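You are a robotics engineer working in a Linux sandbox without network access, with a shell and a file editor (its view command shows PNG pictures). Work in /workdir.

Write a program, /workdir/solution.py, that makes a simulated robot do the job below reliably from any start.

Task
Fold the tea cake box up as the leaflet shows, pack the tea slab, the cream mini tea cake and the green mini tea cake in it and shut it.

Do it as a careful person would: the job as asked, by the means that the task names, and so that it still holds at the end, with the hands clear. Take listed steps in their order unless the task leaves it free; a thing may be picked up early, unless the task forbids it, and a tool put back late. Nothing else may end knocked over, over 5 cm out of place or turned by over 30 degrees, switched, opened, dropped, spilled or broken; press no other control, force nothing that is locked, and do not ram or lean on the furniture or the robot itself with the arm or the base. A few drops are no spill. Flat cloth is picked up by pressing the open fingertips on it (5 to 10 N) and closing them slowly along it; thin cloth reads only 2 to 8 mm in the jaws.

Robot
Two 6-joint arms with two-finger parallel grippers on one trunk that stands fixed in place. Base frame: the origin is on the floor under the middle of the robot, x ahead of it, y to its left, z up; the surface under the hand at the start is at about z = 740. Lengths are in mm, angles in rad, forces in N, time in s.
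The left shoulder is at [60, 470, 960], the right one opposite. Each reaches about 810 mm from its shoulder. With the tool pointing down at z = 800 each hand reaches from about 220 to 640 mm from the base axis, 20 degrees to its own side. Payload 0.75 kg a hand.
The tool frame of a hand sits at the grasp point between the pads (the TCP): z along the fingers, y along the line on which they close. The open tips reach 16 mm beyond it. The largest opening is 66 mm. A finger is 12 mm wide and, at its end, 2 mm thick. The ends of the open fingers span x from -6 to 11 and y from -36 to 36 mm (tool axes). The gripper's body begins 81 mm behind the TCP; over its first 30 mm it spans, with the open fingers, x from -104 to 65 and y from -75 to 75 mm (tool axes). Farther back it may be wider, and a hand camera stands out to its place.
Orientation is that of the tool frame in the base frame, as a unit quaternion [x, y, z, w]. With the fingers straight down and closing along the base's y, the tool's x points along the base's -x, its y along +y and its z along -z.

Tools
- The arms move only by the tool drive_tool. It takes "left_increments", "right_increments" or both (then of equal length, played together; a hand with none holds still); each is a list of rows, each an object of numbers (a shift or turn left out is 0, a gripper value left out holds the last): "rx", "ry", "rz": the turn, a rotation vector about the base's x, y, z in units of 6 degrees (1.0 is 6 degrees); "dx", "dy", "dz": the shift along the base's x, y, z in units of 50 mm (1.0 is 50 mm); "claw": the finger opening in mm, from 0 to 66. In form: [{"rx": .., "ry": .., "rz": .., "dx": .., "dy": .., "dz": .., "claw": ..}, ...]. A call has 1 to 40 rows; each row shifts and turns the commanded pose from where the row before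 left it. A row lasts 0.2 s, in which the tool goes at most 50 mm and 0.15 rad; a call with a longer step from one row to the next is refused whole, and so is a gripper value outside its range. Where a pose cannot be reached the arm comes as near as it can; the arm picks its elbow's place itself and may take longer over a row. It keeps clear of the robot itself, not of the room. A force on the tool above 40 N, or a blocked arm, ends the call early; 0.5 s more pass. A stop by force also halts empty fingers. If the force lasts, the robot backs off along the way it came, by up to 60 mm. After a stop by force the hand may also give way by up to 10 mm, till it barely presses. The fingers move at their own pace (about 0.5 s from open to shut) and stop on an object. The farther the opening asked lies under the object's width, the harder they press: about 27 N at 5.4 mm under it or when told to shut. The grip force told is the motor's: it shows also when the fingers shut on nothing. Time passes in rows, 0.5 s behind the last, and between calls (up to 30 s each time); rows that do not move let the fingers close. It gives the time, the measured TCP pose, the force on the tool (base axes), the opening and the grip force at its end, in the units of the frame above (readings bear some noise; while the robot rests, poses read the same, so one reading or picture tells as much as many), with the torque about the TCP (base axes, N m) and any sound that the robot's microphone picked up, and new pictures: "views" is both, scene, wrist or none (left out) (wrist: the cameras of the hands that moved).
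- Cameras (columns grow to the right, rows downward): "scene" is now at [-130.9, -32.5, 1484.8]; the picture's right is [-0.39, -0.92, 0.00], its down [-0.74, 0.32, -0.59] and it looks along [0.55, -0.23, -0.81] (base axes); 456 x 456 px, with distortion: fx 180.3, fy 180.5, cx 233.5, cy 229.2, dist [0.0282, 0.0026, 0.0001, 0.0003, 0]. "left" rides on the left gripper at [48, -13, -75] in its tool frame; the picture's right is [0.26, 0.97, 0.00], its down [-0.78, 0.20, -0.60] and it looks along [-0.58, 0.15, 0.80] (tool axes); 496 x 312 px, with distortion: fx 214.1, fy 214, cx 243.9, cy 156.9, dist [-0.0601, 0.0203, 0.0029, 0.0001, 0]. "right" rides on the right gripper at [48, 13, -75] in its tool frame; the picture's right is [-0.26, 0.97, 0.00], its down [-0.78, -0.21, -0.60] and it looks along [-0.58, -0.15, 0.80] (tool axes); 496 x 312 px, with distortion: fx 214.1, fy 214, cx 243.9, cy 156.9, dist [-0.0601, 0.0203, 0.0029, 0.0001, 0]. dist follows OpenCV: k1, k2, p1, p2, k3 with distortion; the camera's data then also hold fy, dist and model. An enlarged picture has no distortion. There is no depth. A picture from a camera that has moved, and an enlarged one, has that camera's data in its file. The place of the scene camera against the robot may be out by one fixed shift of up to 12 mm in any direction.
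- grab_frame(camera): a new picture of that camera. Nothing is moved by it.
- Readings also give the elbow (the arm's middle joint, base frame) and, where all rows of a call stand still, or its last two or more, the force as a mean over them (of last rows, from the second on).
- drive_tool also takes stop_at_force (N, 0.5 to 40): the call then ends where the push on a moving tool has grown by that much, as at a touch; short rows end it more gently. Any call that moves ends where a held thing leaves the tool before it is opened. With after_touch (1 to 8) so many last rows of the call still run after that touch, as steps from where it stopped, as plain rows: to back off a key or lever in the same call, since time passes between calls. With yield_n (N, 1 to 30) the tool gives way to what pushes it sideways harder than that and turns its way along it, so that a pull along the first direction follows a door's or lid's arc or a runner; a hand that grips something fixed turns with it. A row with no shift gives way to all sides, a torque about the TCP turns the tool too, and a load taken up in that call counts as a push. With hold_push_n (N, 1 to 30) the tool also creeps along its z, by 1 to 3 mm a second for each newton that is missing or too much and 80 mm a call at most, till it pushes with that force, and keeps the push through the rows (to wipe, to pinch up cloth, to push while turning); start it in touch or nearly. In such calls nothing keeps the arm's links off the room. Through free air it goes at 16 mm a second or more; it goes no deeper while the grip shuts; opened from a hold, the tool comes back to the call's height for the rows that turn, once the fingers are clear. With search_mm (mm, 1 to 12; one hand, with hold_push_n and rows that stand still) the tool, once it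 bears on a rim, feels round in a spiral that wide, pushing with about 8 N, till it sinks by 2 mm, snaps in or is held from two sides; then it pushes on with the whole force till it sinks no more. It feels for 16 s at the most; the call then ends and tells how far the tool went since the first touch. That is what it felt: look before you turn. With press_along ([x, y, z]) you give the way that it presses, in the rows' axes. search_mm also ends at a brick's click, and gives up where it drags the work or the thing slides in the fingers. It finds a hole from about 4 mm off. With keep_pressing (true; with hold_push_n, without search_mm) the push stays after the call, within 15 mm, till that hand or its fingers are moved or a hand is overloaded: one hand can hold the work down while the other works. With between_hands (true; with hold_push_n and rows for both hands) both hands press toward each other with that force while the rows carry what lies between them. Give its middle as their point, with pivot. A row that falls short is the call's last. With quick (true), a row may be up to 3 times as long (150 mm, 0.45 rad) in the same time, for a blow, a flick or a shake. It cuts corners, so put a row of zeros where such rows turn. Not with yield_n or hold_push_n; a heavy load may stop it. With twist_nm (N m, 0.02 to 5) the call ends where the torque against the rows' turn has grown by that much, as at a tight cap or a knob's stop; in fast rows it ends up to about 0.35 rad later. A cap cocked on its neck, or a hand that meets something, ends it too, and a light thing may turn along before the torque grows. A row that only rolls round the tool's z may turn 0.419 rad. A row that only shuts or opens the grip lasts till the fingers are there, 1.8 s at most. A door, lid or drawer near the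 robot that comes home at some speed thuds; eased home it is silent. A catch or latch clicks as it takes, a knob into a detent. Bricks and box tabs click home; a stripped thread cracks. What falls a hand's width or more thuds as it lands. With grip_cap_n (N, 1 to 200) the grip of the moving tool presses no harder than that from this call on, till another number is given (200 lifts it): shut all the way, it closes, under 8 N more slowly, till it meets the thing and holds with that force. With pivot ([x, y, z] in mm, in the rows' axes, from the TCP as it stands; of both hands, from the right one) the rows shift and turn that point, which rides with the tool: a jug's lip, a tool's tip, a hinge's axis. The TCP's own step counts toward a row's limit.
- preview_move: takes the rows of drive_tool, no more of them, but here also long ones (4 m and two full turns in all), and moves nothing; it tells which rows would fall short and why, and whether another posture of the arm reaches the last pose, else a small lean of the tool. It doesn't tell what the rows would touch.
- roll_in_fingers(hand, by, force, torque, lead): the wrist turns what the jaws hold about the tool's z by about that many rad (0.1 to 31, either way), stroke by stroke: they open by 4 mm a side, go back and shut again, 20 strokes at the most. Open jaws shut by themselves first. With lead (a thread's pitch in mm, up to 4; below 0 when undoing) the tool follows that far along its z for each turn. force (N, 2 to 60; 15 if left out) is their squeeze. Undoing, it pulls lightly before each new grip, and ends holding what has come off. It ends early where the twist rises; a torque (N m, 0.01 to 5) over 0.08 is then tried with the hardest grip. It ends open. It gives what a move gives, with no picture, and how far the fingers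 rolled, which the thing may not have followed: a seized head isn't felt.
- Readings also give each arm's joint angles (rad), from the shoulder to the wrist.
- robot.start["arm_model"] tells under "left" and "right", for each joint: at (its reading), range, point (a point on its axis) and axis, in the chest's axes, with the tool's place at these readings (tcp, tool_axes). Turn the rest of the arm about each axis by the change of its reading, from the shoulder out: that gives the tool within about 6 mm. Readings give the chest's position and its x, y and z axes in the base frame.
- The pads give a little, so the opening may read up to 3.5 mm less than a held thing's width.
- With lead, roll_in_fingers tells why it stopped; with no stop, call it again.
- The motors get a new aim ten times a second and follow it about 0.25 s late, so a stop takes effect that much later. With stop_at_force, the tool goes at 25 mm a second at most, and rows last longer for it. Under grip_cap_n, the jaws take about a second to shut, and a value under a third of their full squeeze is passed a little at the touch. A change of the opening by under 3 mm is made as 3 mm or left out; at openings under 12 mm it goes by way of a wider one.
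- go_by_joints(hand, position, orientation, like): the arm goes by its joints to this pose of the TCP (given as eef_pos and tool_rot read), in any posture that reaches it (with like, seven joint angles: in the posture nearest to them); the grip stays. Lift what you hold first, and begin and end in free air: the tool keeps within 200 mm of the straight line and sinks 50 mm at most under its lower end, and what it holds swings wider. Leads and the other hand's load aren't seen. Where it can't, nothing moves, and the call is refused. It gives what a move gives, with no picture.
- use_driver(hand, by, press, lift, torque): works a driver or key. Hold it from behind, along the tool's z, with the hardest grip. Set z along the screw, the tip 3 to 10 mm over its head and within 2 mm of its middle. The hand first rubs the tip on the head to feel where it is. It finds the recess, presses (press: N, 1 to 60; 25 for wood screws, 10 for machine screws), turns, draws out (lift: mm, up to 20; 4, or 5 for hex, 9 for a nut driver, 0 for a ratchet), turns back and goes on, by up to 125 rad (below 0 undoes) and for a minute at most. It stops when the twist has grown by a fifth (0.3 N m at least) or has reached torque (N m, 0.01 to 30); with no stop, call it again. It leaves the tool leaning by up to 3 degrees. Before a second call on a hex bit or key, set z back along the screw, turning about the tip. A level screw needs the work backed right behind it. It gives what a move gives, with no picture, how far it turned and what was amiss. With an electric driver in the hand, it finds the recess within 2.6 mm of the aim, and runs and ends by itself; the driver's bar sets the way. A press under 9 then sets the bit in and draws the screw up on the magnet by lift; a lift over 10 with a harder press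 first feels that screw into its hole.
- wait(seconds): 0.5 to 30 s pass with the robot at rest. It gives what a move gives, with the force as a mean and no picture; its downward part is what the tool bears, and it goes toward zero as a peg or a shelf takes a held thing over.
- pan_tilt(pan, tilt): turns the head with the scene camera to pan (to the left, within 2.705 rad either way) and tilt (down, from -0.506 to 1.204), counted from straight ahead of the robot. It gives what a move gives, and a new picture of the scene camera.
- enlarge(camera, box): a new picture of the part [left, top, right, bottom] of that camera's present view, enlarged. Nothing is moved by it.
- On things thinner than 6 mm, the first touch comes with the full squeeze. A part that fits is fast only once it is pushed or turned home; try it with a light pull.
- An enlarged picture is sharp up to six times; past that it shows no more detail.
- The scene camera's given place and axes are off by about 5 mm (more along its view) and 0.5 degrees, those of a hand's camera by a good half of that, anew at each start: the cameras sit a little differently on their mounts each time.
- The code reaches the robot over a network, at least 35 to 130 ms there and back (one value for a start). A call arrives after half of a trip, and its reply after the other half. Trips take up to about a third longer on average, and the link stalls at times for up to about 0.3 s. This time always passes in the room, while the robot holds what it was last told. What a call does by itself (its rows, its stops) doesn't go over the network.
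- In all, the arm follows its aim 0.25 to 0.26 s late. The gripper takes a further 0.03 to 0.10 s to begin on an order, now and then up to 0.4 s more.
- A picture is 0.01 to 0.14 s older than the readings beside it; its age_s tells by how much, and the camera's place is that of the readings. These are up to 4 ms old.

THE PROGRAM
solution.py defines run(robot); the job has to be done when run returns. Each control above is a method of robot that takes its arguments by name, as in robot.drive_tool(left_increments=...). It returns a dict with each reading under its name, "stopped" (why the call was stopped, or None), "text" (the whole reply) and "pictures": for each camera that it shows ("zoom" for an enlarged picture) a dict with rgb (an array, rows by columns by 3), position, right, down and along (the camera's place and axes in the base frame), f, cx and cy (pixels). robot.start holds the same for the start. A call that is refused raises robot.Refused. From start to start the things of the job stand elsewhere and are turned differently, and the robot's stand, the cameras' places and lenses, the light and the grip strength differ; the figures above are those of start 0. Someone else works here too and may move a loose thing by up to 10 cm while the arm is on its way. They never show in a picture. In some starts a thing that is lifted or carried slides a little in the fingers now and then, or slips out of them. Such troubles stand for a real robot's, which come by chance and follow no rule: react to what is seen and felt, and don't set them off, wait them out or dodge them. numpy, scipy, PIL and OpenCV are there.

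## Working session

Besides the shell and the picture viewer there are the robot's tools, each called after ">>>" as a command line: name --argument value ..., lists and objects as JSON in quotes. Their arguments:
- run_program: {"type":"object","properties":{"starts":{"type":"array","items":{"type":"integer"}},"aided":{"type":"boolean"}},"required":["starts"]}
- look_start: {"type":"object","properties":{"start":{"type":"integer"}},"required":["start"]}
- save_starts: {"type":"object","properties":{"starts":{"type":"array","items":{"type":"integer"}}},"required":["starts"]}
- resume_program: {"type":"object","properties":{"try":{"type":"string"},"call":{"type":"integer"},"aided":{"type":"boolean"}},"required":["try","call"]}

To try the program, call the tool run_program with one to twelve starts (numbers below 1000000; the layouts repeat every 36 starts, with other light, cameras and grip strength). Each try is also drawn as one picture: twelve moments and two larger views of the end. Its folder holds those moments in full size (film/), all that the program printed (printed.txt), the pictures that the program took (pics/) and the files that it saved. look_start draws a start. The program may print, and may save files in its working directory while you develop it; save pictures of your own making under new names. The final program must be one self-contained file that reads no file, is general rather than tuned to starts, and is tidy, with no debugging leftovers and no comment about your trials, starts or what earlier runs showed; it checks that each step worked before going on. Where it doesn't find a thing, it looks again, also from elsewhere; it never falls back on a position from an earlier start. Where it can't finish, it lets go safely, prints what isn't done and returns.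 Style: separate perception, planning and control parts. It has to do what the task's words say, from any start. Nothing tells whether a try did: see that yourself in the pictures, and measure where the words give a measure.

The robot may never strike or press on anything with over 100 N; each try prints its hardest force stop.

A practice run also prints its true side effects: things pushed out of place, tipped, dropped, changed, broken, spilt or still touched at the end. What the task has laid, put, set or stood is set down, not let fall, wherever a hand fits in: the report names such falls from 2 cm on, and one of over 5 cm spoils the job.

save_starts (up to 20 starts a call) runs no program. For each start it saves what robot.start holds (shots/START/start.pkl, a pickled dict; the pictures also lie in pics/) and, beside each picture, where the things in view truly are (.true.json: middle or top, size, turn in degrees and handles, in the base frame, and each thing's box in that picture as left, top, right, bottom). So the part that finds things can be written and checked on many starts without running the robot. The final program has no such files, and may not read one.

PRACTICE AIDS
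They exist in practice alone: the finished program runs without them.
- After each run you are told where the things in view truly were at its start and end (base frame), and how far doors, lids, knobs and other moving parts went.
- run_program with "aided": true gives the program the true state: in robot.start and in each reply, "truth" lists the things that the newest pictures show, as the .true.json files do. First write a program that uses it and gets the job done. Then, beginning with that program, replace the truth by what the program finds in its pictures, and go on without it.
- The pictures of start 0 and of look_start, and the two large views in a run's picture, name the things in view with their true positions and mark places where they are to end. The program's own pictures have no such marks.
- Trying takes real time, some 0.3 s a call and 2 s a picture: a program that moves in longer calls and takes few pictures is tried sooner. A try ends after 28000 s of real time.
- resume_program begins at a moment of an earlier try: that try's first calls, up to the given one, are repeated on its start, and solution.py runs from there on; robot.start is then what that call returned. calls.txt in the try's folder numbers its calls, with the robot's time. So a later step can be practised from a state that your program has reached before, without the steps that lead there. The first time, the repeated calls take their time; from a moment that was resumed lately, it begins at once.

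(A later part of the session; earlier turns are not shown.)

```bash
cd /workdir && ls dev && cat dev/ops.py && cat dev/e22.py 2>/dev/null && cat dev/b.sh
```

```text
arm.py
b.sh
base.py
body.py
cam.py
con.py
ctl.py
dbg.py
dry.py
e1.py
e10.py
e11.py
e12.py
e13.py
e14.py
e15.py
e16.py
e17.py
e18.py
e19.py
e2.py
e20.py
e21.py
e22.py
e3.py
e4.py
e5.py
e6.py
e7.py
e8.py
e9.py
fit0.py
kin.py
m.py
ops.py
class Ops:
    def __init__(s, robot, holder=None):
        s.d = Driver(robot); s.L, s.R = s.d.hands; s.g = Dbg(s.d); s.g.head()
        if RESUME:
            for H in s.d.hands:
                for k, v in RESUME[H.name].items(): setattr(H, k, np.array(v))
                H.commanded = H.sent
        else: s.d.zero()
    def W(s, *p): return s.g.c + s.g.Rb @ vec(*p)
    def park(s, H, up=70):
        H.shift(vec(0, 30 * H.kin.side, up), pace=25, force=(0, 0, 0)); H.swing(vec(380, 240 * H.kin.side, 930), attitude(90 * H.kin.side, -90 * H.kin.side, 10))
    def hold(s, H, x, y, lean=28, F=18, high=70, claw=66, rot=None):
        H.tip = vec(-2.5, 0, 16)
        H.swing(s.W(x, y, high), s.g.Rb @ (attitude(90 * H.kin.side, -90 * H.kin.side, lean) if rot is None else rot), claw=claw); H.line(s.W(x, y, 15))
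        H.line(s.W(x, y, 3), pace=4); H.shift(0 * Z, force=-F * Z, rows=3); s.g.rep(H, 'hold')
    def lift(s, H, up=25):
        H.shift(0 * X, force=(0, 0, 0), rows=2); H.shift(up * Z); s.park(H); s.g.rep(H, 'up')
    def drag(s, H, v):
        H.shift(0 * Z, force=-7 * Z, rows=2); H.shift(v, force=-7 * Z + 3 * unit(v), pace=5); H.shift(0 * Z, force=-7 * Z, rows=2); s.g.rep(H, 'drag')
    def crease(s, H, O, key, hinge, u, r, rot, tip, claw, T, F1, F2, depth=14, P=18, high=70, top=170, first=30, between=None):
        g, d = s.g, s.d
        H.tip = tip; rot = g.Rb @ rot; u = g.Rb @ u
        ray = lambda a: u * cosd(a) + Z * sind(a)
        h = s.W(*hinge, 0)
        H.swing(h + u * (r + 8) + high * Z, rot, claw=claw); H.line(h + u * (r + 8) + 12 * Z)
        H.line(h + u * (r + 8) - 3 * Z, pace=3); H.shift(0 * Z, force=-4 * Z, rows=2); g.rep(H, 'down')
        h[2] = H.where()[0][2]
        def press(F):
            H.line(h + u * (r + 8), force=-2 * Z)
            H.line(h + u * (r - 1), force=-3 * u - 1.5 * Z, rows=4)
            H.line(h + u * r, force=-F * u, rows=3); O.shift(0 * Z, force=-P * Z + .5 * F * u, rows=3); g.rep(H, f'in {F}')
            return h + u * ((H.where()[0] - h) @ u - r)
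        def polar(h):
            v = H.where()[0] - h
            return np.hypot(v @ u, v[2]), np.degrees(np.arctan2(v[2], v @ u))
        for attempt in range(3):
            F = F1 + 2 * attempt
            k = press(F)
            for a in [2, 5, 8, 11, 14, 17, 21, 25, *range(30, first + 1, 5)]: H.to(k + r * ray(a), force=-F * ray(.8 * a) + T * np.interp(a, [0, 10, 30], [0, .62, .95]) * ray(a + 90))
            g.rep(H, 'arc'); print('   polar', np.array(polar(k)))
            O.shift(0 * Z, force=-P * Z, rows=2)
            H.line(k + (r + 3) * ray(first - 8), force=(0, 0, 0), rows=2); H.line(k + (r + 10) * ray(first / 2), rows=2); H.line(h + (r + 8) * u, pace=3); g.rep(H, 'off')
            if g.ang.get(key, 9) + (key == 'inn') * g.ang['top'] > 3: break
        if between: between()
        h = press(F2)
        for A in ([2, 5, 9, 14, 20, 26, 33, 40], [48, 56, 64, 74, 84, 94], list(np.linspace(105, top, 6).round())):
            for a in A:
                rr = r - np.interp(a, [30, 70], [0, depth]); Fr = np.interp(a, [25, 60], [F2, 0]); Ft = T * np.interp(a, [0, 15, 30, 90], [0, .6, .9, .6])
                f = -Fr * ray(a) + Ft * ray(a + 90)
                H.to(h + rr * ray(a) + 4 * Z * np.clip((a - 90) / 90, 0, 1), force=f); O.shift(0 * Z, force=-P * Z - .5 * (f @ u) * u)
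            g.rep(H, f'push{a}')
        if top > 160: H.line(h - u * (r - depth) + 4 * Z, force=-15 * Z, rows=4); g.rep(H, 'flat')
        for a in range(top, 59, -15): H.to(h + (r - depth) * ray(a) + 4 * Z, force=(0, 0, 0))
        H.shift(12 * u + 60 * Z); g.rep(H, 'done')
    def ear(s, H, sx, sy, lean, r=47, nudge=False):
        g = s.g; Rb, c = g.Rb, g.c; H.tip = vec(2.5, 31.5 * sx * -sy, 16)
        rot = Rb @ attitude(90 * sy, -90 * sy, lean)
        assert (rot @ H.tip) @ Rb[:, 0] * sx > 0
        def at(a, up=0):
            z = np.interp(a, [45, 90], [17, 28])
            hinge = vec(sx * np.interp(a, [45, 90, 130], [98, 99, 95]), sy * 63, z + up)
            return c + Rb @ (hinge + r * vec(-sx * sind(a), sy * cosd(a), 0))
        H.swing(at(-80, 70), rot, claw=66); H.line(at(-80)); g.rep(H, 'ear in')
        for A in (range(-65, 51, 12), range(60, 91, 10), range(100, 141, 10), (150, 160)):
            for a in A: H.to(at(a), force=1.5 * Rb @ vec(-sx * cosd(a), -sy * sind(a), 0) * (a > 0))
            g.rep(H, f'ear{a}')
        for a in (145, 130, 115): H.to(at(a), force=(0, 0, 0))
        H.shift(45 * Z)
        if nudge:
            p = lambda x, z: c + Rb @ vec(sx * x, sy * 15, z)
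            H.line(p(125, 72)); H.line(p(125, 32)); H.line(p(96, 32), pace=6, force=-sx * Rb[:, 0]); g.rep(H, 'nudged'); H.line(p(115, 36), force=(0, 0, 0)); H.shift(40 * Z)
        g.rep(H, 'ear off')
    def jaws(s, H, outer, inner, force=None, rows=1):
        outer, inner = np.array(outer, float), np.array(inner, float); v = outer - inner
        H.tip = vec(2.5, 0, 16); claw = min(66, np.hypot(*v) + 3)
        H.line(s.W(0, *(outer + inner) / 2), s.g.Rb @ attitude(0, -90, np.degrees(np.arctan2(-v[1], v[0]))), force=force, claw=claw, rows=rows)
    def double(s):
        d, L, R, g, W = s.d, s.L, s.R, s.g, s.W
        s.hold(R, 5, 82, rot=attitude(-90, 75, 34), claw=0, high=110)
        def between():
            R.shift(0 * X, force=(0, 0, 0), rows=2); R.shift(vec(0, -10, 20)); s.hold(R, 0, -12, high=25, claw=20)
        s.crease(L, R, 'inn', (0, 121), Y, 51, attitude(0, -90, 20), vec(2.5, 12.5, 16), 28, 6, 11, 5, first=40, between=between)
        L.tip = vec(2.5, 0, 16); att = lambda lean: g.Rb @ attitude(0, -90, lean)
        L.line(W(0, 123, 70), att(4), claw=45); L.line(W(0, 123, 32), att(0)); L.shift(0 * X, claw=0, rows=4); g.rep(L, 'grip')
        for phi in range(5, 46, 5): L.to(W(0, 66.5 + 57 * cosd(phi) - 2, 31.4 + 57 * sind(phi)), force=5 * Z)
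        g.rep(L, 'lifted')
        L.line(W(0, 114, 54), force=(0, 0, 0)); L.shift(0 * X, claw=66, rows=3); g.rep(L, 'let go')
        R.shift(0 * X, force=(0, 0, 0), rows=2); R.shift(12 * Z); s.hold(R, 0, -50, high=15, claw=20)
    def roll(s):
        d, L, R, g, W = s.d, s.L, s.R, s.g, s.W
        at = lambda phi, r: vec(66.5 + r * cosd(phi) + 1.4 * sind(phi), 1.4 + r * sind(phi))
        reach = lambda lean: 63 * vec(-cosd(lean), sind(lean))
        for O, lean in ((vec(142, 40), 10), (vec(135, 6), 30), (at(8, 50), 30)): s.jaws(L, O, O + reach(lean))
        for A in ((20, 30, 40, 50, 60, 70), (80, 89)):
            for phi in A:
                O = at(phi, np.interp(phi, [10, 50], [50, 44])); s.jaws(L, O, O + reach(np.interp(phi, [50, 90], [30, 48])), force=3 * (Z * cosd(phi) - g.Rb[:, 1] * sind(phi)))
            g.rep(L, f'raise{phi}')
    def tuck(s):
        d, L, R, g, W = s.d, s.L, s.R, s.g, s.W
        root = vec(64.5, 57); r = 42
        def pose(th, F):
            O = vec(68.5, np.interp(th, [55, 120, 180], [45, 30, 17])); I = root + np.interp(th, [55, 90], [46, r]) * vec(-sind(th), cosd(th)) + 1.4 * vec(cosd(th), sind(th))
            s.jaws(L, O, I, force=-F * Z, rows=2)
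        def inner():
            p, rot = L.where(); p = g.Rb.T @ (p - rot[:, 1] * (L.opening / 2 - 1.5) * np.sign(rot[:, 1] @ g.Rb[:, 1]) - g.c); v = p[1:] - root
            return np.hypot(*v), np.degrees(np.arctan2(-v[0], v[1]))
        for th in (55, 70, 90): pose(th, (th > 80) * 4)
        g.rep(L, 'roll90'); F = 6
        for k in range(12):
            rr, th = inner(); print('   r, th', round(rr), round(th), 'open', L.opening, 'F', F)
            if th > 165: break
            pose(min(178, th + 12), F); g.rep(L, 'roll')
            if inner()[1] < th + 7: F = min(F + 4, 20)
        L.shift(0 * X, claw=0, rows=4, force=-5 * Z); g.rep(L, 'pinch'); print(L.opening); g.zoom(W(0, 60, 20))
        L.shift(0 * X, claw=30, rows=3, force=0 * Z); g.rep(L, 'open'); L.shift(60 * Z); g.rep(L, 'up')
    def move(s, H, x, y, yaw, F=8):
        g = s.g; H.shift(0 * Z, force=-F * Z, rows=2); s.d.go(); g.take(s.d.reading)
        p, rot = H.aim(); T = turnd(Z, yaw - g.yaw); goal = vec(x, y, TABLE) + T @ (p - g.c)
        H.shift(0 * Z, force=-F * Z + 3 * unit(goal - p), rows=1); H.line(goal, T @ rot, pace=5); H.shift(0 * Z, force=-F * Z, rows=2); g.rep(H, 'moved')
        if hasattr(s, 'fake'): s.fake(x, y, yaw)
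    def carry(s, x, y, yaw):
        g, L = s.g, s.L; L.tip = vec(2.5, 0, 16)
        L.swing(s.W(0, 63.5, 90), g.Rb @ attitude(0), claw=40); L.line(s.W(0, 63.5, 28)); L.shift(0 * X, claw=0, rows=7); s.d.go(grip_cap_n=12); g.rep(L, 'grip')
        p, rot = L.aim(); T = turnd(Z, yaw - g.yaw); goal = vec(x, y, TABLE) + T @ (p - g.c)
        L.line(goal, T @ rot, pace=10); L.shift(0 * X, rows=1); L.shift(0 * X, claw=40, rows=4); L.shift(60 * Z); g.rep(L, 'carried')
        if hasattr(s, 'fake'): s.fake(x, y, yaw)
    def things(s):
        return [t for t in s.d.reading.get('truth') or [] if t['name'] in ('tea slab', 'mini tea cake')]
    def put(s, p, pick, at, rot, width, slide):
        d, R, g, W = s.d, s.R, s.g, s.W; R.tip = vec(2.5, 0, 6)
        p = vec(p[0], p[1], TABLE + 15)
        R.swing(p + 90 * Z, pick, claw=66); R.line(p + 25 * Z); d.settle(R); R.line(p, pace=8); g.rep(R, 'at')
        R.shift(0 * X, claw=0, rows=8); d.go(grip_cap_n=5); print('   grip', R.opening, d.reading['right_gripper_force'])
        R.shift(66 * Z); q = W(at[0], at[1] + slide, 15 + 2.8)
        R.swing(q + 66 * Z, g.Rb @ rot); d.settle(R); R.line(q + 3 * Z, pace=8); R.line(W(*at, 17.8 + 2), pace=3); R.shift(-3 * Z, rows=2); g.rep(R, 'set')
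        R.shift(0 * X, claw=width + 7, rows=4); R.shift(70 * Z, pace=8); g.rep(R, 'left'); print([(g.Rb.T @ (vec(*t['centre']) - g.c), t['yaw']) for t in s.things()])
    def shut(s):
        d, L, R, g, W = s.d, s.L, s.R, s.g, s.W
        B = vec(-66.5, 1.4); ray = lambda b: vec(-cosd(b), sind(b)); P = lambda v: W(0, *v); Rb = g.Rb
        L.tip = vec(-2.5, 0, 16); L.swing(W(0, 75, 100), Rb @ attitude(90, -90, 45), claw=20); L.line(W(0, 66.5, 62)); L.line(W(0, 66.5, 53), pace=3)
        L.shift(0 * X, force=Rb @ vec(0, -6, -16), rows=3); g.rep(L, 'hold')
        R.tip = vec(2.5, 0, 16); att = lambda lean: Rb @ attitude(0, 90, lean)
        flap = lambda b, lean: B + 173.5 * ray(b) + 17 * ray(90 - lean)
        R.swing(P(flap(0, 34) + 70 * ray(56)), att(34), claw=34); R.line(P(flap(0, 34))); R.shift(0 * X, claw=0, rows=7); d.go(grip_cap_n=15); g.rep(R, 'flap')
        for b in range(3, 76, 3): lean = 34 - 29 * b / 75; R.to(P(flap(b, lean)), att(lean))
        g.rep(R, 'raised')
        for b in range(70, 34, -5): R.to(P(flap(b, 0)), att(5))
        R.shift(0 * X, claw=50, rows=4); R.shift(45 * Z); g.rep(R, 'let go')
        under = lambda b, r, off: B + r * ray(b) + off * ray(b - 90)
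        R.line(P(vec(-270, 170)), att(30), claw=0); R.line(P(vec(-245, 85)), att(55)); R.line(P(under(36, 160, 16)))
        for A in (range(36, 61, 4), range(64, 91, 4)):
            for b in A: R.to(P(under(b, 160, np.interp(b, [36, 60], [10, 2]))), att(np.interp(b, [60, 90], [55, 48])))
            g.rep(R, f'bw{b}')
        H = vec(-66.5, 51.9)
        def lid(lam, r, F=0): R.to(P(H + r * ray(90 + lam) + 2 * ray(lam)), att(np.interp(lam, [0, 60], [48, 28])), force=F * Rb @ vec(0, *ray(lam + 180)))
        for A in (range(0, 31, 3), range(33, 60, 3)):
            for lam in A: lid(lam, np.interp(lam, [0, 58], [110, 48]), 2 + lam / 30)
            g.rep(R, f'lid{lam}')
        g.zoom(W(0, 0, 50))
        C = lambda lam: H + 123 * ray(90 + lam)
        L.shift(0 * X, force=0 * X, rows=2); L.tip = vec(5, 0, 16); L.line(W(0, 105, 75)); L.line(P(C(58) + vec(55, 15)))
        for a in range(95, 184, 11): L.to(P(C(58) + 29 * ray(90 + a) + 2 * ray(a)), force=Rb @ vec(0, -4, 0) * max(0, a - 120) / 60)
        g.rep(L, 'flap in')
        for lam in range(60, 77, 2): lid(lam, 48, 7); L.to(P(C(lam) + vec(-1, -27)))
        g.rep(L, 'down'); g.zoom(W(0, 0, 50))
        L.shift(Rb @ vec(0, 20, 8), force=0 * X, pace=5); g.rep(L, 'off')
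        for lam in range(78, 91, 3): lid(lam, 48, 12)
        g.rep(R, 'shut')
        L.line(W(0, 80, 100)); L.line(W(0, 45, 90)); L.line(W(0, 45, 54), pace=5); L.shift(0 * X, force=-10 * Z, rows=3); g.rep(L, 'press')
        R.shift(0 * X, force=0 * X, rows=2); R.shift(40 * Z); s.park(R); g.rep(R, 'away')
        s.lift(L, 40)
def run(robot):
    o = Ops(robot); d, L, R, g, W = o.d, o.L, o.R, o.g, o.W
    o.crease(R, L, 'flap', (0, -240), -Y, 41, attitude(0, 90, 9), vec(2.5, -16, 16), 35, 7, 8, 5, depth=10, top=120)
    o.park(R); d.go(); o.lift(L, 90); o.carry(400, 50, 0); o.park(L); d.go()
    o.put((384, -277), attitude(160, -20, 20), (0, -37), attitude(180, 0, 20), 46, 9)
    o.put((490, -294), attitude(-90, 90, 28), (39, 16), attitude(-90, 90, 28), 56, 6)
    o.put((350, -437), attitude(0, 180, 28), (-39, 16), attitude(-90, 90, 28), 56, 6)
    o.park(R); d.go(); g.zoom(W(0, -40, 20), 55)
    o.shut(); g.zoom(W(0, 0, 20)); print(g.state(True))
#!/bin/sh
# b.sh eN [RUN CALL]: build solution.py; with RUN CALL the controller state of that moment is embedded (for resume)
cd /workdir; cat dev/kin.py dev/body.py dev/con.py dev/dbg.py dev/ops.py dev/$1.py > solution.py
python3 - "$2" "$3" >> solution.py <<'E2'
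import sys, pickle, glob
if not sys.argv[1]: print('RESUME = None'); sys.exit()
d=glob.glob(f'runs/{sys.argv[1]}_*')[0]
t=[float(l.split()[1]) for l in open(d+'/calls.txt') if l.split()[0]==sys.argv[2]][0]
st={e['h']:{k:list(map(float,e[k])) for k in ('q','sent','drag','force','tip') if k in e}|({'claw':e['claw']} if 'claw' in e else {}) for e in pickle.load(open(d+'/log.pkl','rb')) if e['t']<=t+.06}
print('RESUME =',st)
E2
```

```bash
cd /workdir && cat dev/con.py && cat dev/kin.py && cat dev/body.py && cat dev/dbg.py
```

```text
class Trouble(Exception):
    """A step did not go as planned."""


DOWN = np.diag([-1.0, 1.0, -1.0])


def attitude(facing, heading=0.0, lean=0.0):
    """Tool axes with the hand's camera block toward the bearing `facing` and the fingers
    leaning `lean` degrees from straight down toward the bearing `heading`."""
    return turnd(vec(sind(heading), -cosd(heading), 0), lean) @ turnd(Z, facing) @ DOWN


class Hand:
    """One arm. Turns poses into drive rows, making up for its soft, sticky joints."""

    JOINTS = [0, 1, 3, 4, 5, 6]
    SLACK = vec(4.9, 12.2, 8.9, 2.9, 3.0, 5.6) / 1000
    STIFFNESS = vec(69, 230, 225, 70, 40, 10)

    def __init__(self, name, reading):
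        self.name = name
        self.kin = Kinematics(1 if name == 'left' else -1)
        self.fix_shift, self.fix_rot = np.zeros(3), np.eye(3)
        self.tip = vec(2.5, 0, 16)
        self.restart(reading)

    def note(self, reading):
        self.read_rot = Rotation.from_quat(reading[self.name + '_tool_rot']).as_matrix()
        self.read_position = np.array(reading[self.name + '_eef_pos'], float)
        near = np.array(reading[self.name + '_joint angles'])[self.JOINTS]
        self.read_q = self.kin.inverse(self.read_position, self.read_rot, near)[0]
        self.opening = reading[self.name + '_opening']

    def restart(self, reading):
        """Take the measured pose as the commanded one, as the robot does after a stop."""
        self.note(reading)
        self.q, self.sent = self.read_q, self.read_q - self.kin.sag(self.read_q)
        self.drag, self.force = np.zeros(6), np.zeros(3)
        self.commanded, self.path = self.sent, []

    def pose_at(self, q):
        position, rot = self.kin.forward(q)
        true_rot = rot @ self.fix_rot
        return position + rot @ self.fix_shift + true_rot @ self.tip, true_rot

    def aim(self):
        return self.pose_at(self.q)

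    def where(self):
        return self.pose_at(self.read_q)

    def solve(self, point, rot, near=None):
        read_rot = rot @ self.fix_rot.T
        q, short = self.kin.inverse(point - rot @ self.tip - read_rot @ self.fix_shift, read_rot, near)
        if short > -3 or (q < self.kin.LIMITS[:, 0] + 0.03).any() or (q > self.kin.LIMITS[:, 1] - 0.03).any():
            raise Trouble(f'the {self.name} hand cannot reach {np.round(point)} {np.degrees(q)} {short}')
        return q

    def step(self, q, force=None, claw=None):
        """Queue the row that takes the joints to `q` while the tool pushes with `force`."""
        if force is not None:
            self.force = np.array(force, float)
        self.drag = np.clip(self.drag + (q - self.q) / 0.002, -1, 1)
        self.q = q
        sent = q - self.kin.sag(q) + self.SLACK * self.drag + self.kin.torques(q, self.force, self.aim()[0]) / self.STIFFNESS
        self.path += self.bridge(self.sent, sent, claw)
        self.sent = sent

    def bridge(self, start, end, claw):
        """Joint commands from `start` to `end`, each within one row's limits."""
        (p0, r0), (p1, r1) = self.kin.forward(start), self.kin.forward(end)
        parts = int(max(np.linalg.norm(p1 - p0) / 45, np.linalg.norm(rotvec(r1 @ r0.T)) / 0.14)) + 1
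        return [(start + (end - start) * (part + 1) / parts, claw) for part in range(parts)]

    def rows(self, count):
        """The next `count` queued commands as increments."""
        rows, (p0, r0) = [], self.kin.forward(self.commanded)
        for command, claw in self.path[:count]:
            p1, r1 = self.kin.forward(command)
            values = np.r_[(p1 - p0) / 50, np.degrees(rotvec(r1 @ r0.T)) / 6]
            rows.append(dict(zip(('dx', 'dy', 'dz', 'rx', 'ry', 'rz'), map(float, values))))
            if claw is not None:
                rows[-1]['claw'] = float(claw)
            p0, r0 = p1, r1
        return rows + [{'dx': 0.0}] * (count - len(rows))

    def played(self, count):
        if self.path:
            self.commanded, self.path = self.path[:count][-1][0], self.path[count:]

    def rejoin(self, count):
        """Go on from where a harmless stop after `count` rows has left the hand."""
        self.path = self.path[count:] or [(self.sent, None)]
        self.commanded = self.read_q - self.kin.sag(self.read_q)
        self.path[:1] = self.bridge(self.commanded, *self.path[0])

    def to(self, point, rot=None, force=None, claw=None):
        self.step(self.solve(point, self.aim()[1] if rot is None else rot, self.q), force, claw)

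    def line(self, point, rot=None, pace=15.0, force=None, claw=None, rows=1):
        """Queue a straight move at `pace` mm a row; the push changes evenly on the way."""
        p0, r0 = self.aim()
        f0 = self.force
        f1 = f0 if force is None else np.array(force, float)
        spin = np.zeros(3) if rot is None else rotvec(rot @ r0.T)
        count = max(rows, int(max(np.linalg.norm(point - p0) / pace, np.linalg.norm(spin) / 0.09)) + 1)
        for t in np.arange(1, count + 1) / count:
            self.to(p0 + (point - p0) * t, from_rotvec(spin * t) @ r0, f0 + (f1 - f0) * t, claw)

    def shift(self, by, **how):
        self.line(self.aim()[0] + by, **how)

    def swing(self, point, rot, claw=None):
        """Queue a move through free air along a straight line in joint space."""
        q0, q1 = self.q, self.solve(point, rot)
        poses = [self.kin.forward(q0 + (q1 - q0) * t) for t in np.linspace(0, 1, 11)]
        count = 2 + int(10 * max(max(np.linalg.norm(a[0] - b[0]) / 35, np.linalg.norm(rotvec(a[1] @ b[1].T)) / 0.125)
                                 for a, b in zip(poses, poses[1:])))
        for t in np.arange(1, count + 1) / count:
            self.step(q0 + (q1 - q0) * t, np.zeros(3), claw)

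    def trim(self):
        """Queue rows that take out what is left between the planned and the measured joints."""
        q, error = self.q, self.q - self.read_q
        self.q = q - error * (abs(error) > 0.002)
        self.step(q)
        self.step(q)


class Driver:
    """Plays the rows that the hands have queued."""

    def __init__(self, robot):
        self.robot = robot
        self.reading = robot.start
        self.left, self.right = self.hands = [Hand(name, robot.start) for name in ('left', 'right')]
        self.sounds = ''

    def go(self, **options):
        while any(hand.path for hand in self.hands):
            count = min(40, max(len(hand.path) for hand in self.hands))
            rows = {hand.name + '_increments': hand.rows(count) for hand in self.hands if hand.path}
            self.reading = reading = self.robot.drive_tool(**rows, **options)
            self.sounds += ' '.join(line for line in reading['text'].splitlines() if re.search('click|thud|crack|sound|heard', line))
            for hand in self.hands:
                hand.note(reading)
            stop = reading['stopped'] or ''.join(str(value) for key, value in reading.items() if 'reach' in key)
            if 'held thing left' in stop:
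                print('   (held thing left)')
                for hand in self.hands:
                    hand.rejoin(int(re.search(r'row (\d+)', stop).group(1)) - 1)
            elif stop:
                print('!!', stop)
                for hand in self.hands:
                    hand.restart(reading)
                raise Trouble(f'a move was cut short ({stop})')
            else:
                for hand in self.hands:
                    hand.played(count)

    def settle(self, *hands):
        self.go()
        for hand in hands:
            hand.trim()
        self.go()


    def zero(self):
        """Find where the robot's commanded poses lie, by a small slow move there and back."""
        self.go()
        errors = []
        for sign in (1, -1):
            for hand in self.hands:
                q = hand.q
                for t in (-3, -6, -5, -4, -3, -2, -1, 0):
                    hand.step(q + sign * t * vec(1, 1, -1, 1, 1, -1) * 0.006)
            self.go()
            errors.append([hand.read_q - hand.q for hand in self.hands])
        for hand, error in zip(self.hands, np.mean(errors, 0)):
            hand.commanded = hand.sent = hand.sent + error
            print('zero', hand.name, error * 1000)
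import re

import numpy as np
from scipy.spatial.transform import Rotation

X, Y, Z = np.eye(3)
TABLE = 740.0


def vec(*values):
    return np.array(values, float)


def unit(v):
    return np.asarray(v, float) / np.linalg.norm(v)


def sind(degrees):
    return np.sin(np.radians(degrees))


def cosd(degrees):
    return np.cos(np.radians(degrees))


def turn(axis, angle):
    """Rotation matrix for `angle` (rad) about a unit axis."""
    x, y, z = axis
    cross = np.array([[0, -z, y], [z, 0, -x], [-y, x, 0]], float)
    return np.eye(3) + np.sin(angle) * cross + (1 - np.cos(angle)) * cross @ cross


def turnd(axis, degrees):
    return turn(axis, np.radians(degrees))


def rotvec(matrix):
    return Rotation.from_matrix(matrix).as_rotvec()


def from_rotvec(vector):
    return Rotation.from_rotvec(vector).as_matrix()


class Kinematics:
    """Forward and closed-form inverse kinematics of one six-joint arm."""

    LIMITS = np.array([[-3.054, 3.054], [-1.815, 1.221], [0.035, 3.106],
                       [-3.054, 3.054], [-1.832, 2.199], [-3.054, 3.054]])
    UPPER, OFFSET, FORE, HAND = 300.0, 59.55, 300.0, 199.7

    def __init__(self, side):
        self.side = side
        self.shoulder = vec(60, 470 * side, 960)
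        elbow = self.shoulder + vec(self.OFFSET, 0, self.UPPER)
        wrist = elbow + self.FORE * Z
        self.points = np.array([self.shoulder, self.shoulder, elbow, wrist, wrist, wrist])
        self.axes = np.array([-side * Z, Y, Y, -side * Z, Y, -side * Z])
        self.tcp = wrist + self.HAND * Z

    def chain(self, q):
        """TCP position, tool axes, and each joint's point and axis."""
        rot, shift, points, axes = np.eye(3), np.zeros(3), [], []
        for point, axis, angle in zip(self.points, self.axes, q):
            points.append(rot @ point + shift)
            axes.append(rot @ axis)
            step = turn(axis, angle)
            shift = shift + rot @ (point - step @ point)
            rot = rot @ step
        return rot @ self.tcp + shift, rot, np.array(points), np.array(axes)

    def forward(self, q):
        return self.chain(q)[:2]

    def torques(self, q, force, point):
        """Joint torques (N m) that make the tool push with `force` at `point`."""
        _, _, points, axes = self.chain(q)
        return np.cross(axes, point - points) @ force / 1000

    def sag(self, q):
        """How far the arm's weight bends the joints past their aim."""
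        upper = (self.OFFSET * np.cos(q[1]) + self.UPPER * np.sin(q[1])) / self.FORE
        fore = np.sin(q[1] + q[2])
        return vec(0, 21.4 * upper + 7.9 * fore, 11.8 * fore, 0, 0, 0) / 1000

    def inverse(self, position, rot, near=None):
        """Joint angles for a pose, and by how many mm the pose lies out of reach."""
        wrist = position - rot[:, 2] * self.HAND - self.shoulder
        upper = np.hypot(self.OFFSET, self.UPPER)
        crook = np.arctan2(self.OFFSET, self.UPPER)
        span = np.linalg.norm(wrist)
        bend = np.arccos(np.clip((span ** 2 - upper ** 2 - self.FORE ** 2) / (2 * upper * self.FORE), -1, 1))
        waist = -self.side * np.arctan2(wrist[1], wrist[0])
        lift = (np.arctan2(np.hypot(*wrist[:2]), wrist[2]) - crook
                - np.arctan2(self.FORE * np.sin(bend), upper + self.FORE * np.cos(bend)))
        m = (turn(self.axes[0], waist) @ turn(Y, lift + bend + crook)).T @ rot
        q = vec(waist, lift, bend + crook, -self.side * np.arctan2(m[1, 2], m[0, 2]),
                np.arccos(np.clip(m[2, 2], -1, 1)), -self.side * np.arctan2(m[2, 1], -m[2, 0]))
        flipped = (q * [1, 1, 1, 1, -1, 1] + np.pi * vec(1, 1, 1, 2, 1, 2)) % (2 * np.pi) - np.pi
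        if near is not None and abs(flipped - near).sum() < abs(q - near).sum():
            q = flipped
        return q, span - upper - self.FORE


class Body:
    """The room that a hand takes up, as blocks in its tool frame."""

    def __init__(self, side, opening=66.0):
        half = opening / 2
        blocks = [(-20, 30, -75, 75, -104, -75), (-116, -38, -22, 22, -138, -93), (-40, 36, -36, 36, -225, -104),
                  (36, 64, -13 * side - 12, -13 * side + 12, -94, -70)]
        for x0, x1, inner, outer, z0, z1 in ((-7, 10, -1, 5, 4, 16), (-13, 13, 0, 11, -11, 4), (-21, 17, 1, 20, -32, -11),
                                             (-27, 24, 3, 26, -75, -32)):
            blocks += [(x0, x1, half + inner, half + outer, z0, z1), (x0, x1, -half - outer, -half - inner, z0, z1)]
        blocks = np.array(blocks, float)
        self.low, self.high = blocks[:, ::2], blocks[:, 1::2]
        points = []
        for low, high in zip(self.low, self.high):
            axes = [np.linspace(a, b, 2 + int((b - a) / 25)) for a, b in zip(low, high)]
            points.append(np.stack(np.meshgrid(*axes), -1).reshape(-1, 3))
        self.points = np.vstack(points)

    def gap(self, pose, points):
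        """Least distance from the hand at `pose` (TCP, axes) to the points."""
        local = ((points - pose[0]) @ pose[1])[:, None]
        over = np.maximum(self.low - local, local - self.high)
        return (np.linalg.norm(np.maximum(over, 0), axis=2) + np.minimum(over.max(2), 0)).min()

    def placed(self, pose):
        return self.points @ pose[1].T + pose[0]

import cv2, json, pickle
np.set_printoptions(precision=1, suppress=True, linewidth=170)
def save(name, pic):
    cv2.imwrite(name + '.png', cv2.cvtColor(pic['rgb'], cv2.COLOR_RGB2BGR))
    json.dump({k: (v.tolist() if hasattr(v, 'tolist') else v) for k, v in pic.items() if k != 'rgb'}, open(name + '.json', 'w'))
SHORT = {'left side': 'FS', 'right side': 'NS', 'left front ear': 'Ffe', 'right front ear': 'Nfe', 'left back ear': 'Fbe', 'right back ear': 'Nbe', 'front wall': 'fw', 'wall top': 'top', 'inner wall': 'inn', 'back wall': 'bw', 'lid': 'lid', 'left lid wing': 'Fw', 'right lid wing': 'Nw', 'lid flap': 'flap'}
class Dbg:
    def __init__(s, d):
        s.d = d; s.robot = d.robot; s.n = 0; s.last = {}; s.ang = {}; s.pic = d.reading.get('pictures', {}).get('scene'); s.c = None; s.calls = 0
        s.take(d.reading)
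    def take(s, r):
        for t in r.get('truth') or []:
            if t['name'] == 'tea cake box': s.c = vec(*t['centre'][:2], TABLE); s.yaw = (t['yaw'] % 360) - 180; s.tilt = t['tilt']; s.Rb = turnd(Z, s.yaw)
            elif 'now' in t and t['name'][13:] in SHORT: s.ang[SHORT[t['name'][13:]]] = t['now']
    def state(s, all=False):
        s.take(s.d.reading)
        now = dict(s.ang, box=(*s.c[:2].astype(int).tolist(), s.yaw, s.tilt))
        o = ' '.join(f'{k}={v}' for k, v in now.items() if all or (v != s.last.get(k) if k == 'box' else abs(v - s.last.get(k, 0)) > .6))
            if k == 'box' or abs(v - s.last.get(k, 0)) > .6: s.last[k] = v
        snd, s.d.sounds = s.d.sounds, ''
        return o + (' SOUND ' + snd if snd else '')
    def rep(s, H, tag=''):
        s.d.go(); st = s.state()
        print(tag, H.name[0], s.Rb.T @ (H.where()[0] - s.c), 'e', s.Rb.T @ (H.where()[0] - H.aim()[0]), 'F', np.round(s.d.reading[H.name + '_force']).astype(int), st)
    def head(s, pan=0.15, tilt=0.95):
        r = s.robot.pan_tilt(pan=pan, tilt=tilt); s.pic = r['pictures']['scene']; s.take(r)
    def zoom(s, P, w=45):
        s.d.go()
        p = s.pic; d = np.array(P) - p['position']; z = d @ p['along']
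        u, v = p['cx'] + p['f'] * (d @ p['right']) / z, p['cy'] + p['f'] * (d @ p['down']) / z
        r = s.robot.enlarge(camera='scene', box=[int(u - w), int(v - w), int(u + w), int(v + w)]); save(f'z{s.n:02d}', r['pictures']['zoom']); s.n += 1; s.take(r)
    def wrist(s, H):
        s.d.go()
        r = s.robot.grab_frame(camera=H.name); save(f'z{s.n:02d}', r['pictures'][H.name]); s.n += 1; s.take(r)

def tcp(H, q):
    p, r = H.pose_at(q); return p - r @ H.tip, r
LOG = []
_step, _go = Hand.step, Driver.go
def step(self, q, force=None, claw=None):
    n = len(self.path); _step(self, q, force, claw)
    self.claw = claw if claw is not None else getattr(self, 'claw', 66)
    self.trace = getattr(self, 'trace', []) + [(q, self.claw)] * (len(self.path) - n)
def go(self, **o):
    T = [getattr(h, 'trace', []) or [(h.q, getattr(h, 'claw', 66))] for h in self.hands]
    if any(h.path for h in self.hands):
        m = [1e3, 1e3, 1e3, 1e3]
        for i in range(max(map(len, T))):
            S = [t[min(i, len(t) - 1)] for t in T]
            B = [Body(h.kin.side, c) for h, (q, c) in zip(self.hands, S)]; P = [tcp(h, q) for h, (q, c) in zip(self.hands, S)]
            pts = [b.placed(p) for b, p in zip(B, P)]; A = np.vstack(pts)
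            m[0] = min(m[0], B[0].gap(P[0], pts[1]), B[1].gap(P[1], pts[0]))
            m[1] = min(m[1], np.maximum(A[:, 0] - 185, A[:, 2] - 833).min())
            m[2] = min(m[2], *[np.degrees(abs(q[4])) for h, (q, c) in zip(self.hands, S) if h.path])
            m[3] = min(m[3], *[p[b.points[:, 2] < -69][:, 2].min() - TABLE for p, b in zip(pts, B)])
        w = [f'{n}={v:.0f}' for n, v, lim in zip(('hands', 'plate', 'J5', 'low'), m, (20, 12, 15, 25)) if v < lim]
        if w: print('   near:', *w)
    for h in self.hands: h.trace = []
    moved = [h for h in self.hands if h.path]
    _go(self, **o)
    LOG.extend(dict(h=h.name, q=h.q, sent=h.sent, read=h.read_q, drag=h.drag, force=h.force, tip=h.tip, claw=getattr(h, 'claw', 66), t=self.reading.get('time')) for h in self.hands)
    pickle.dump(LOG, open('log.pkl', 'wb'))
Hand.step, Driver.go = step, go
```

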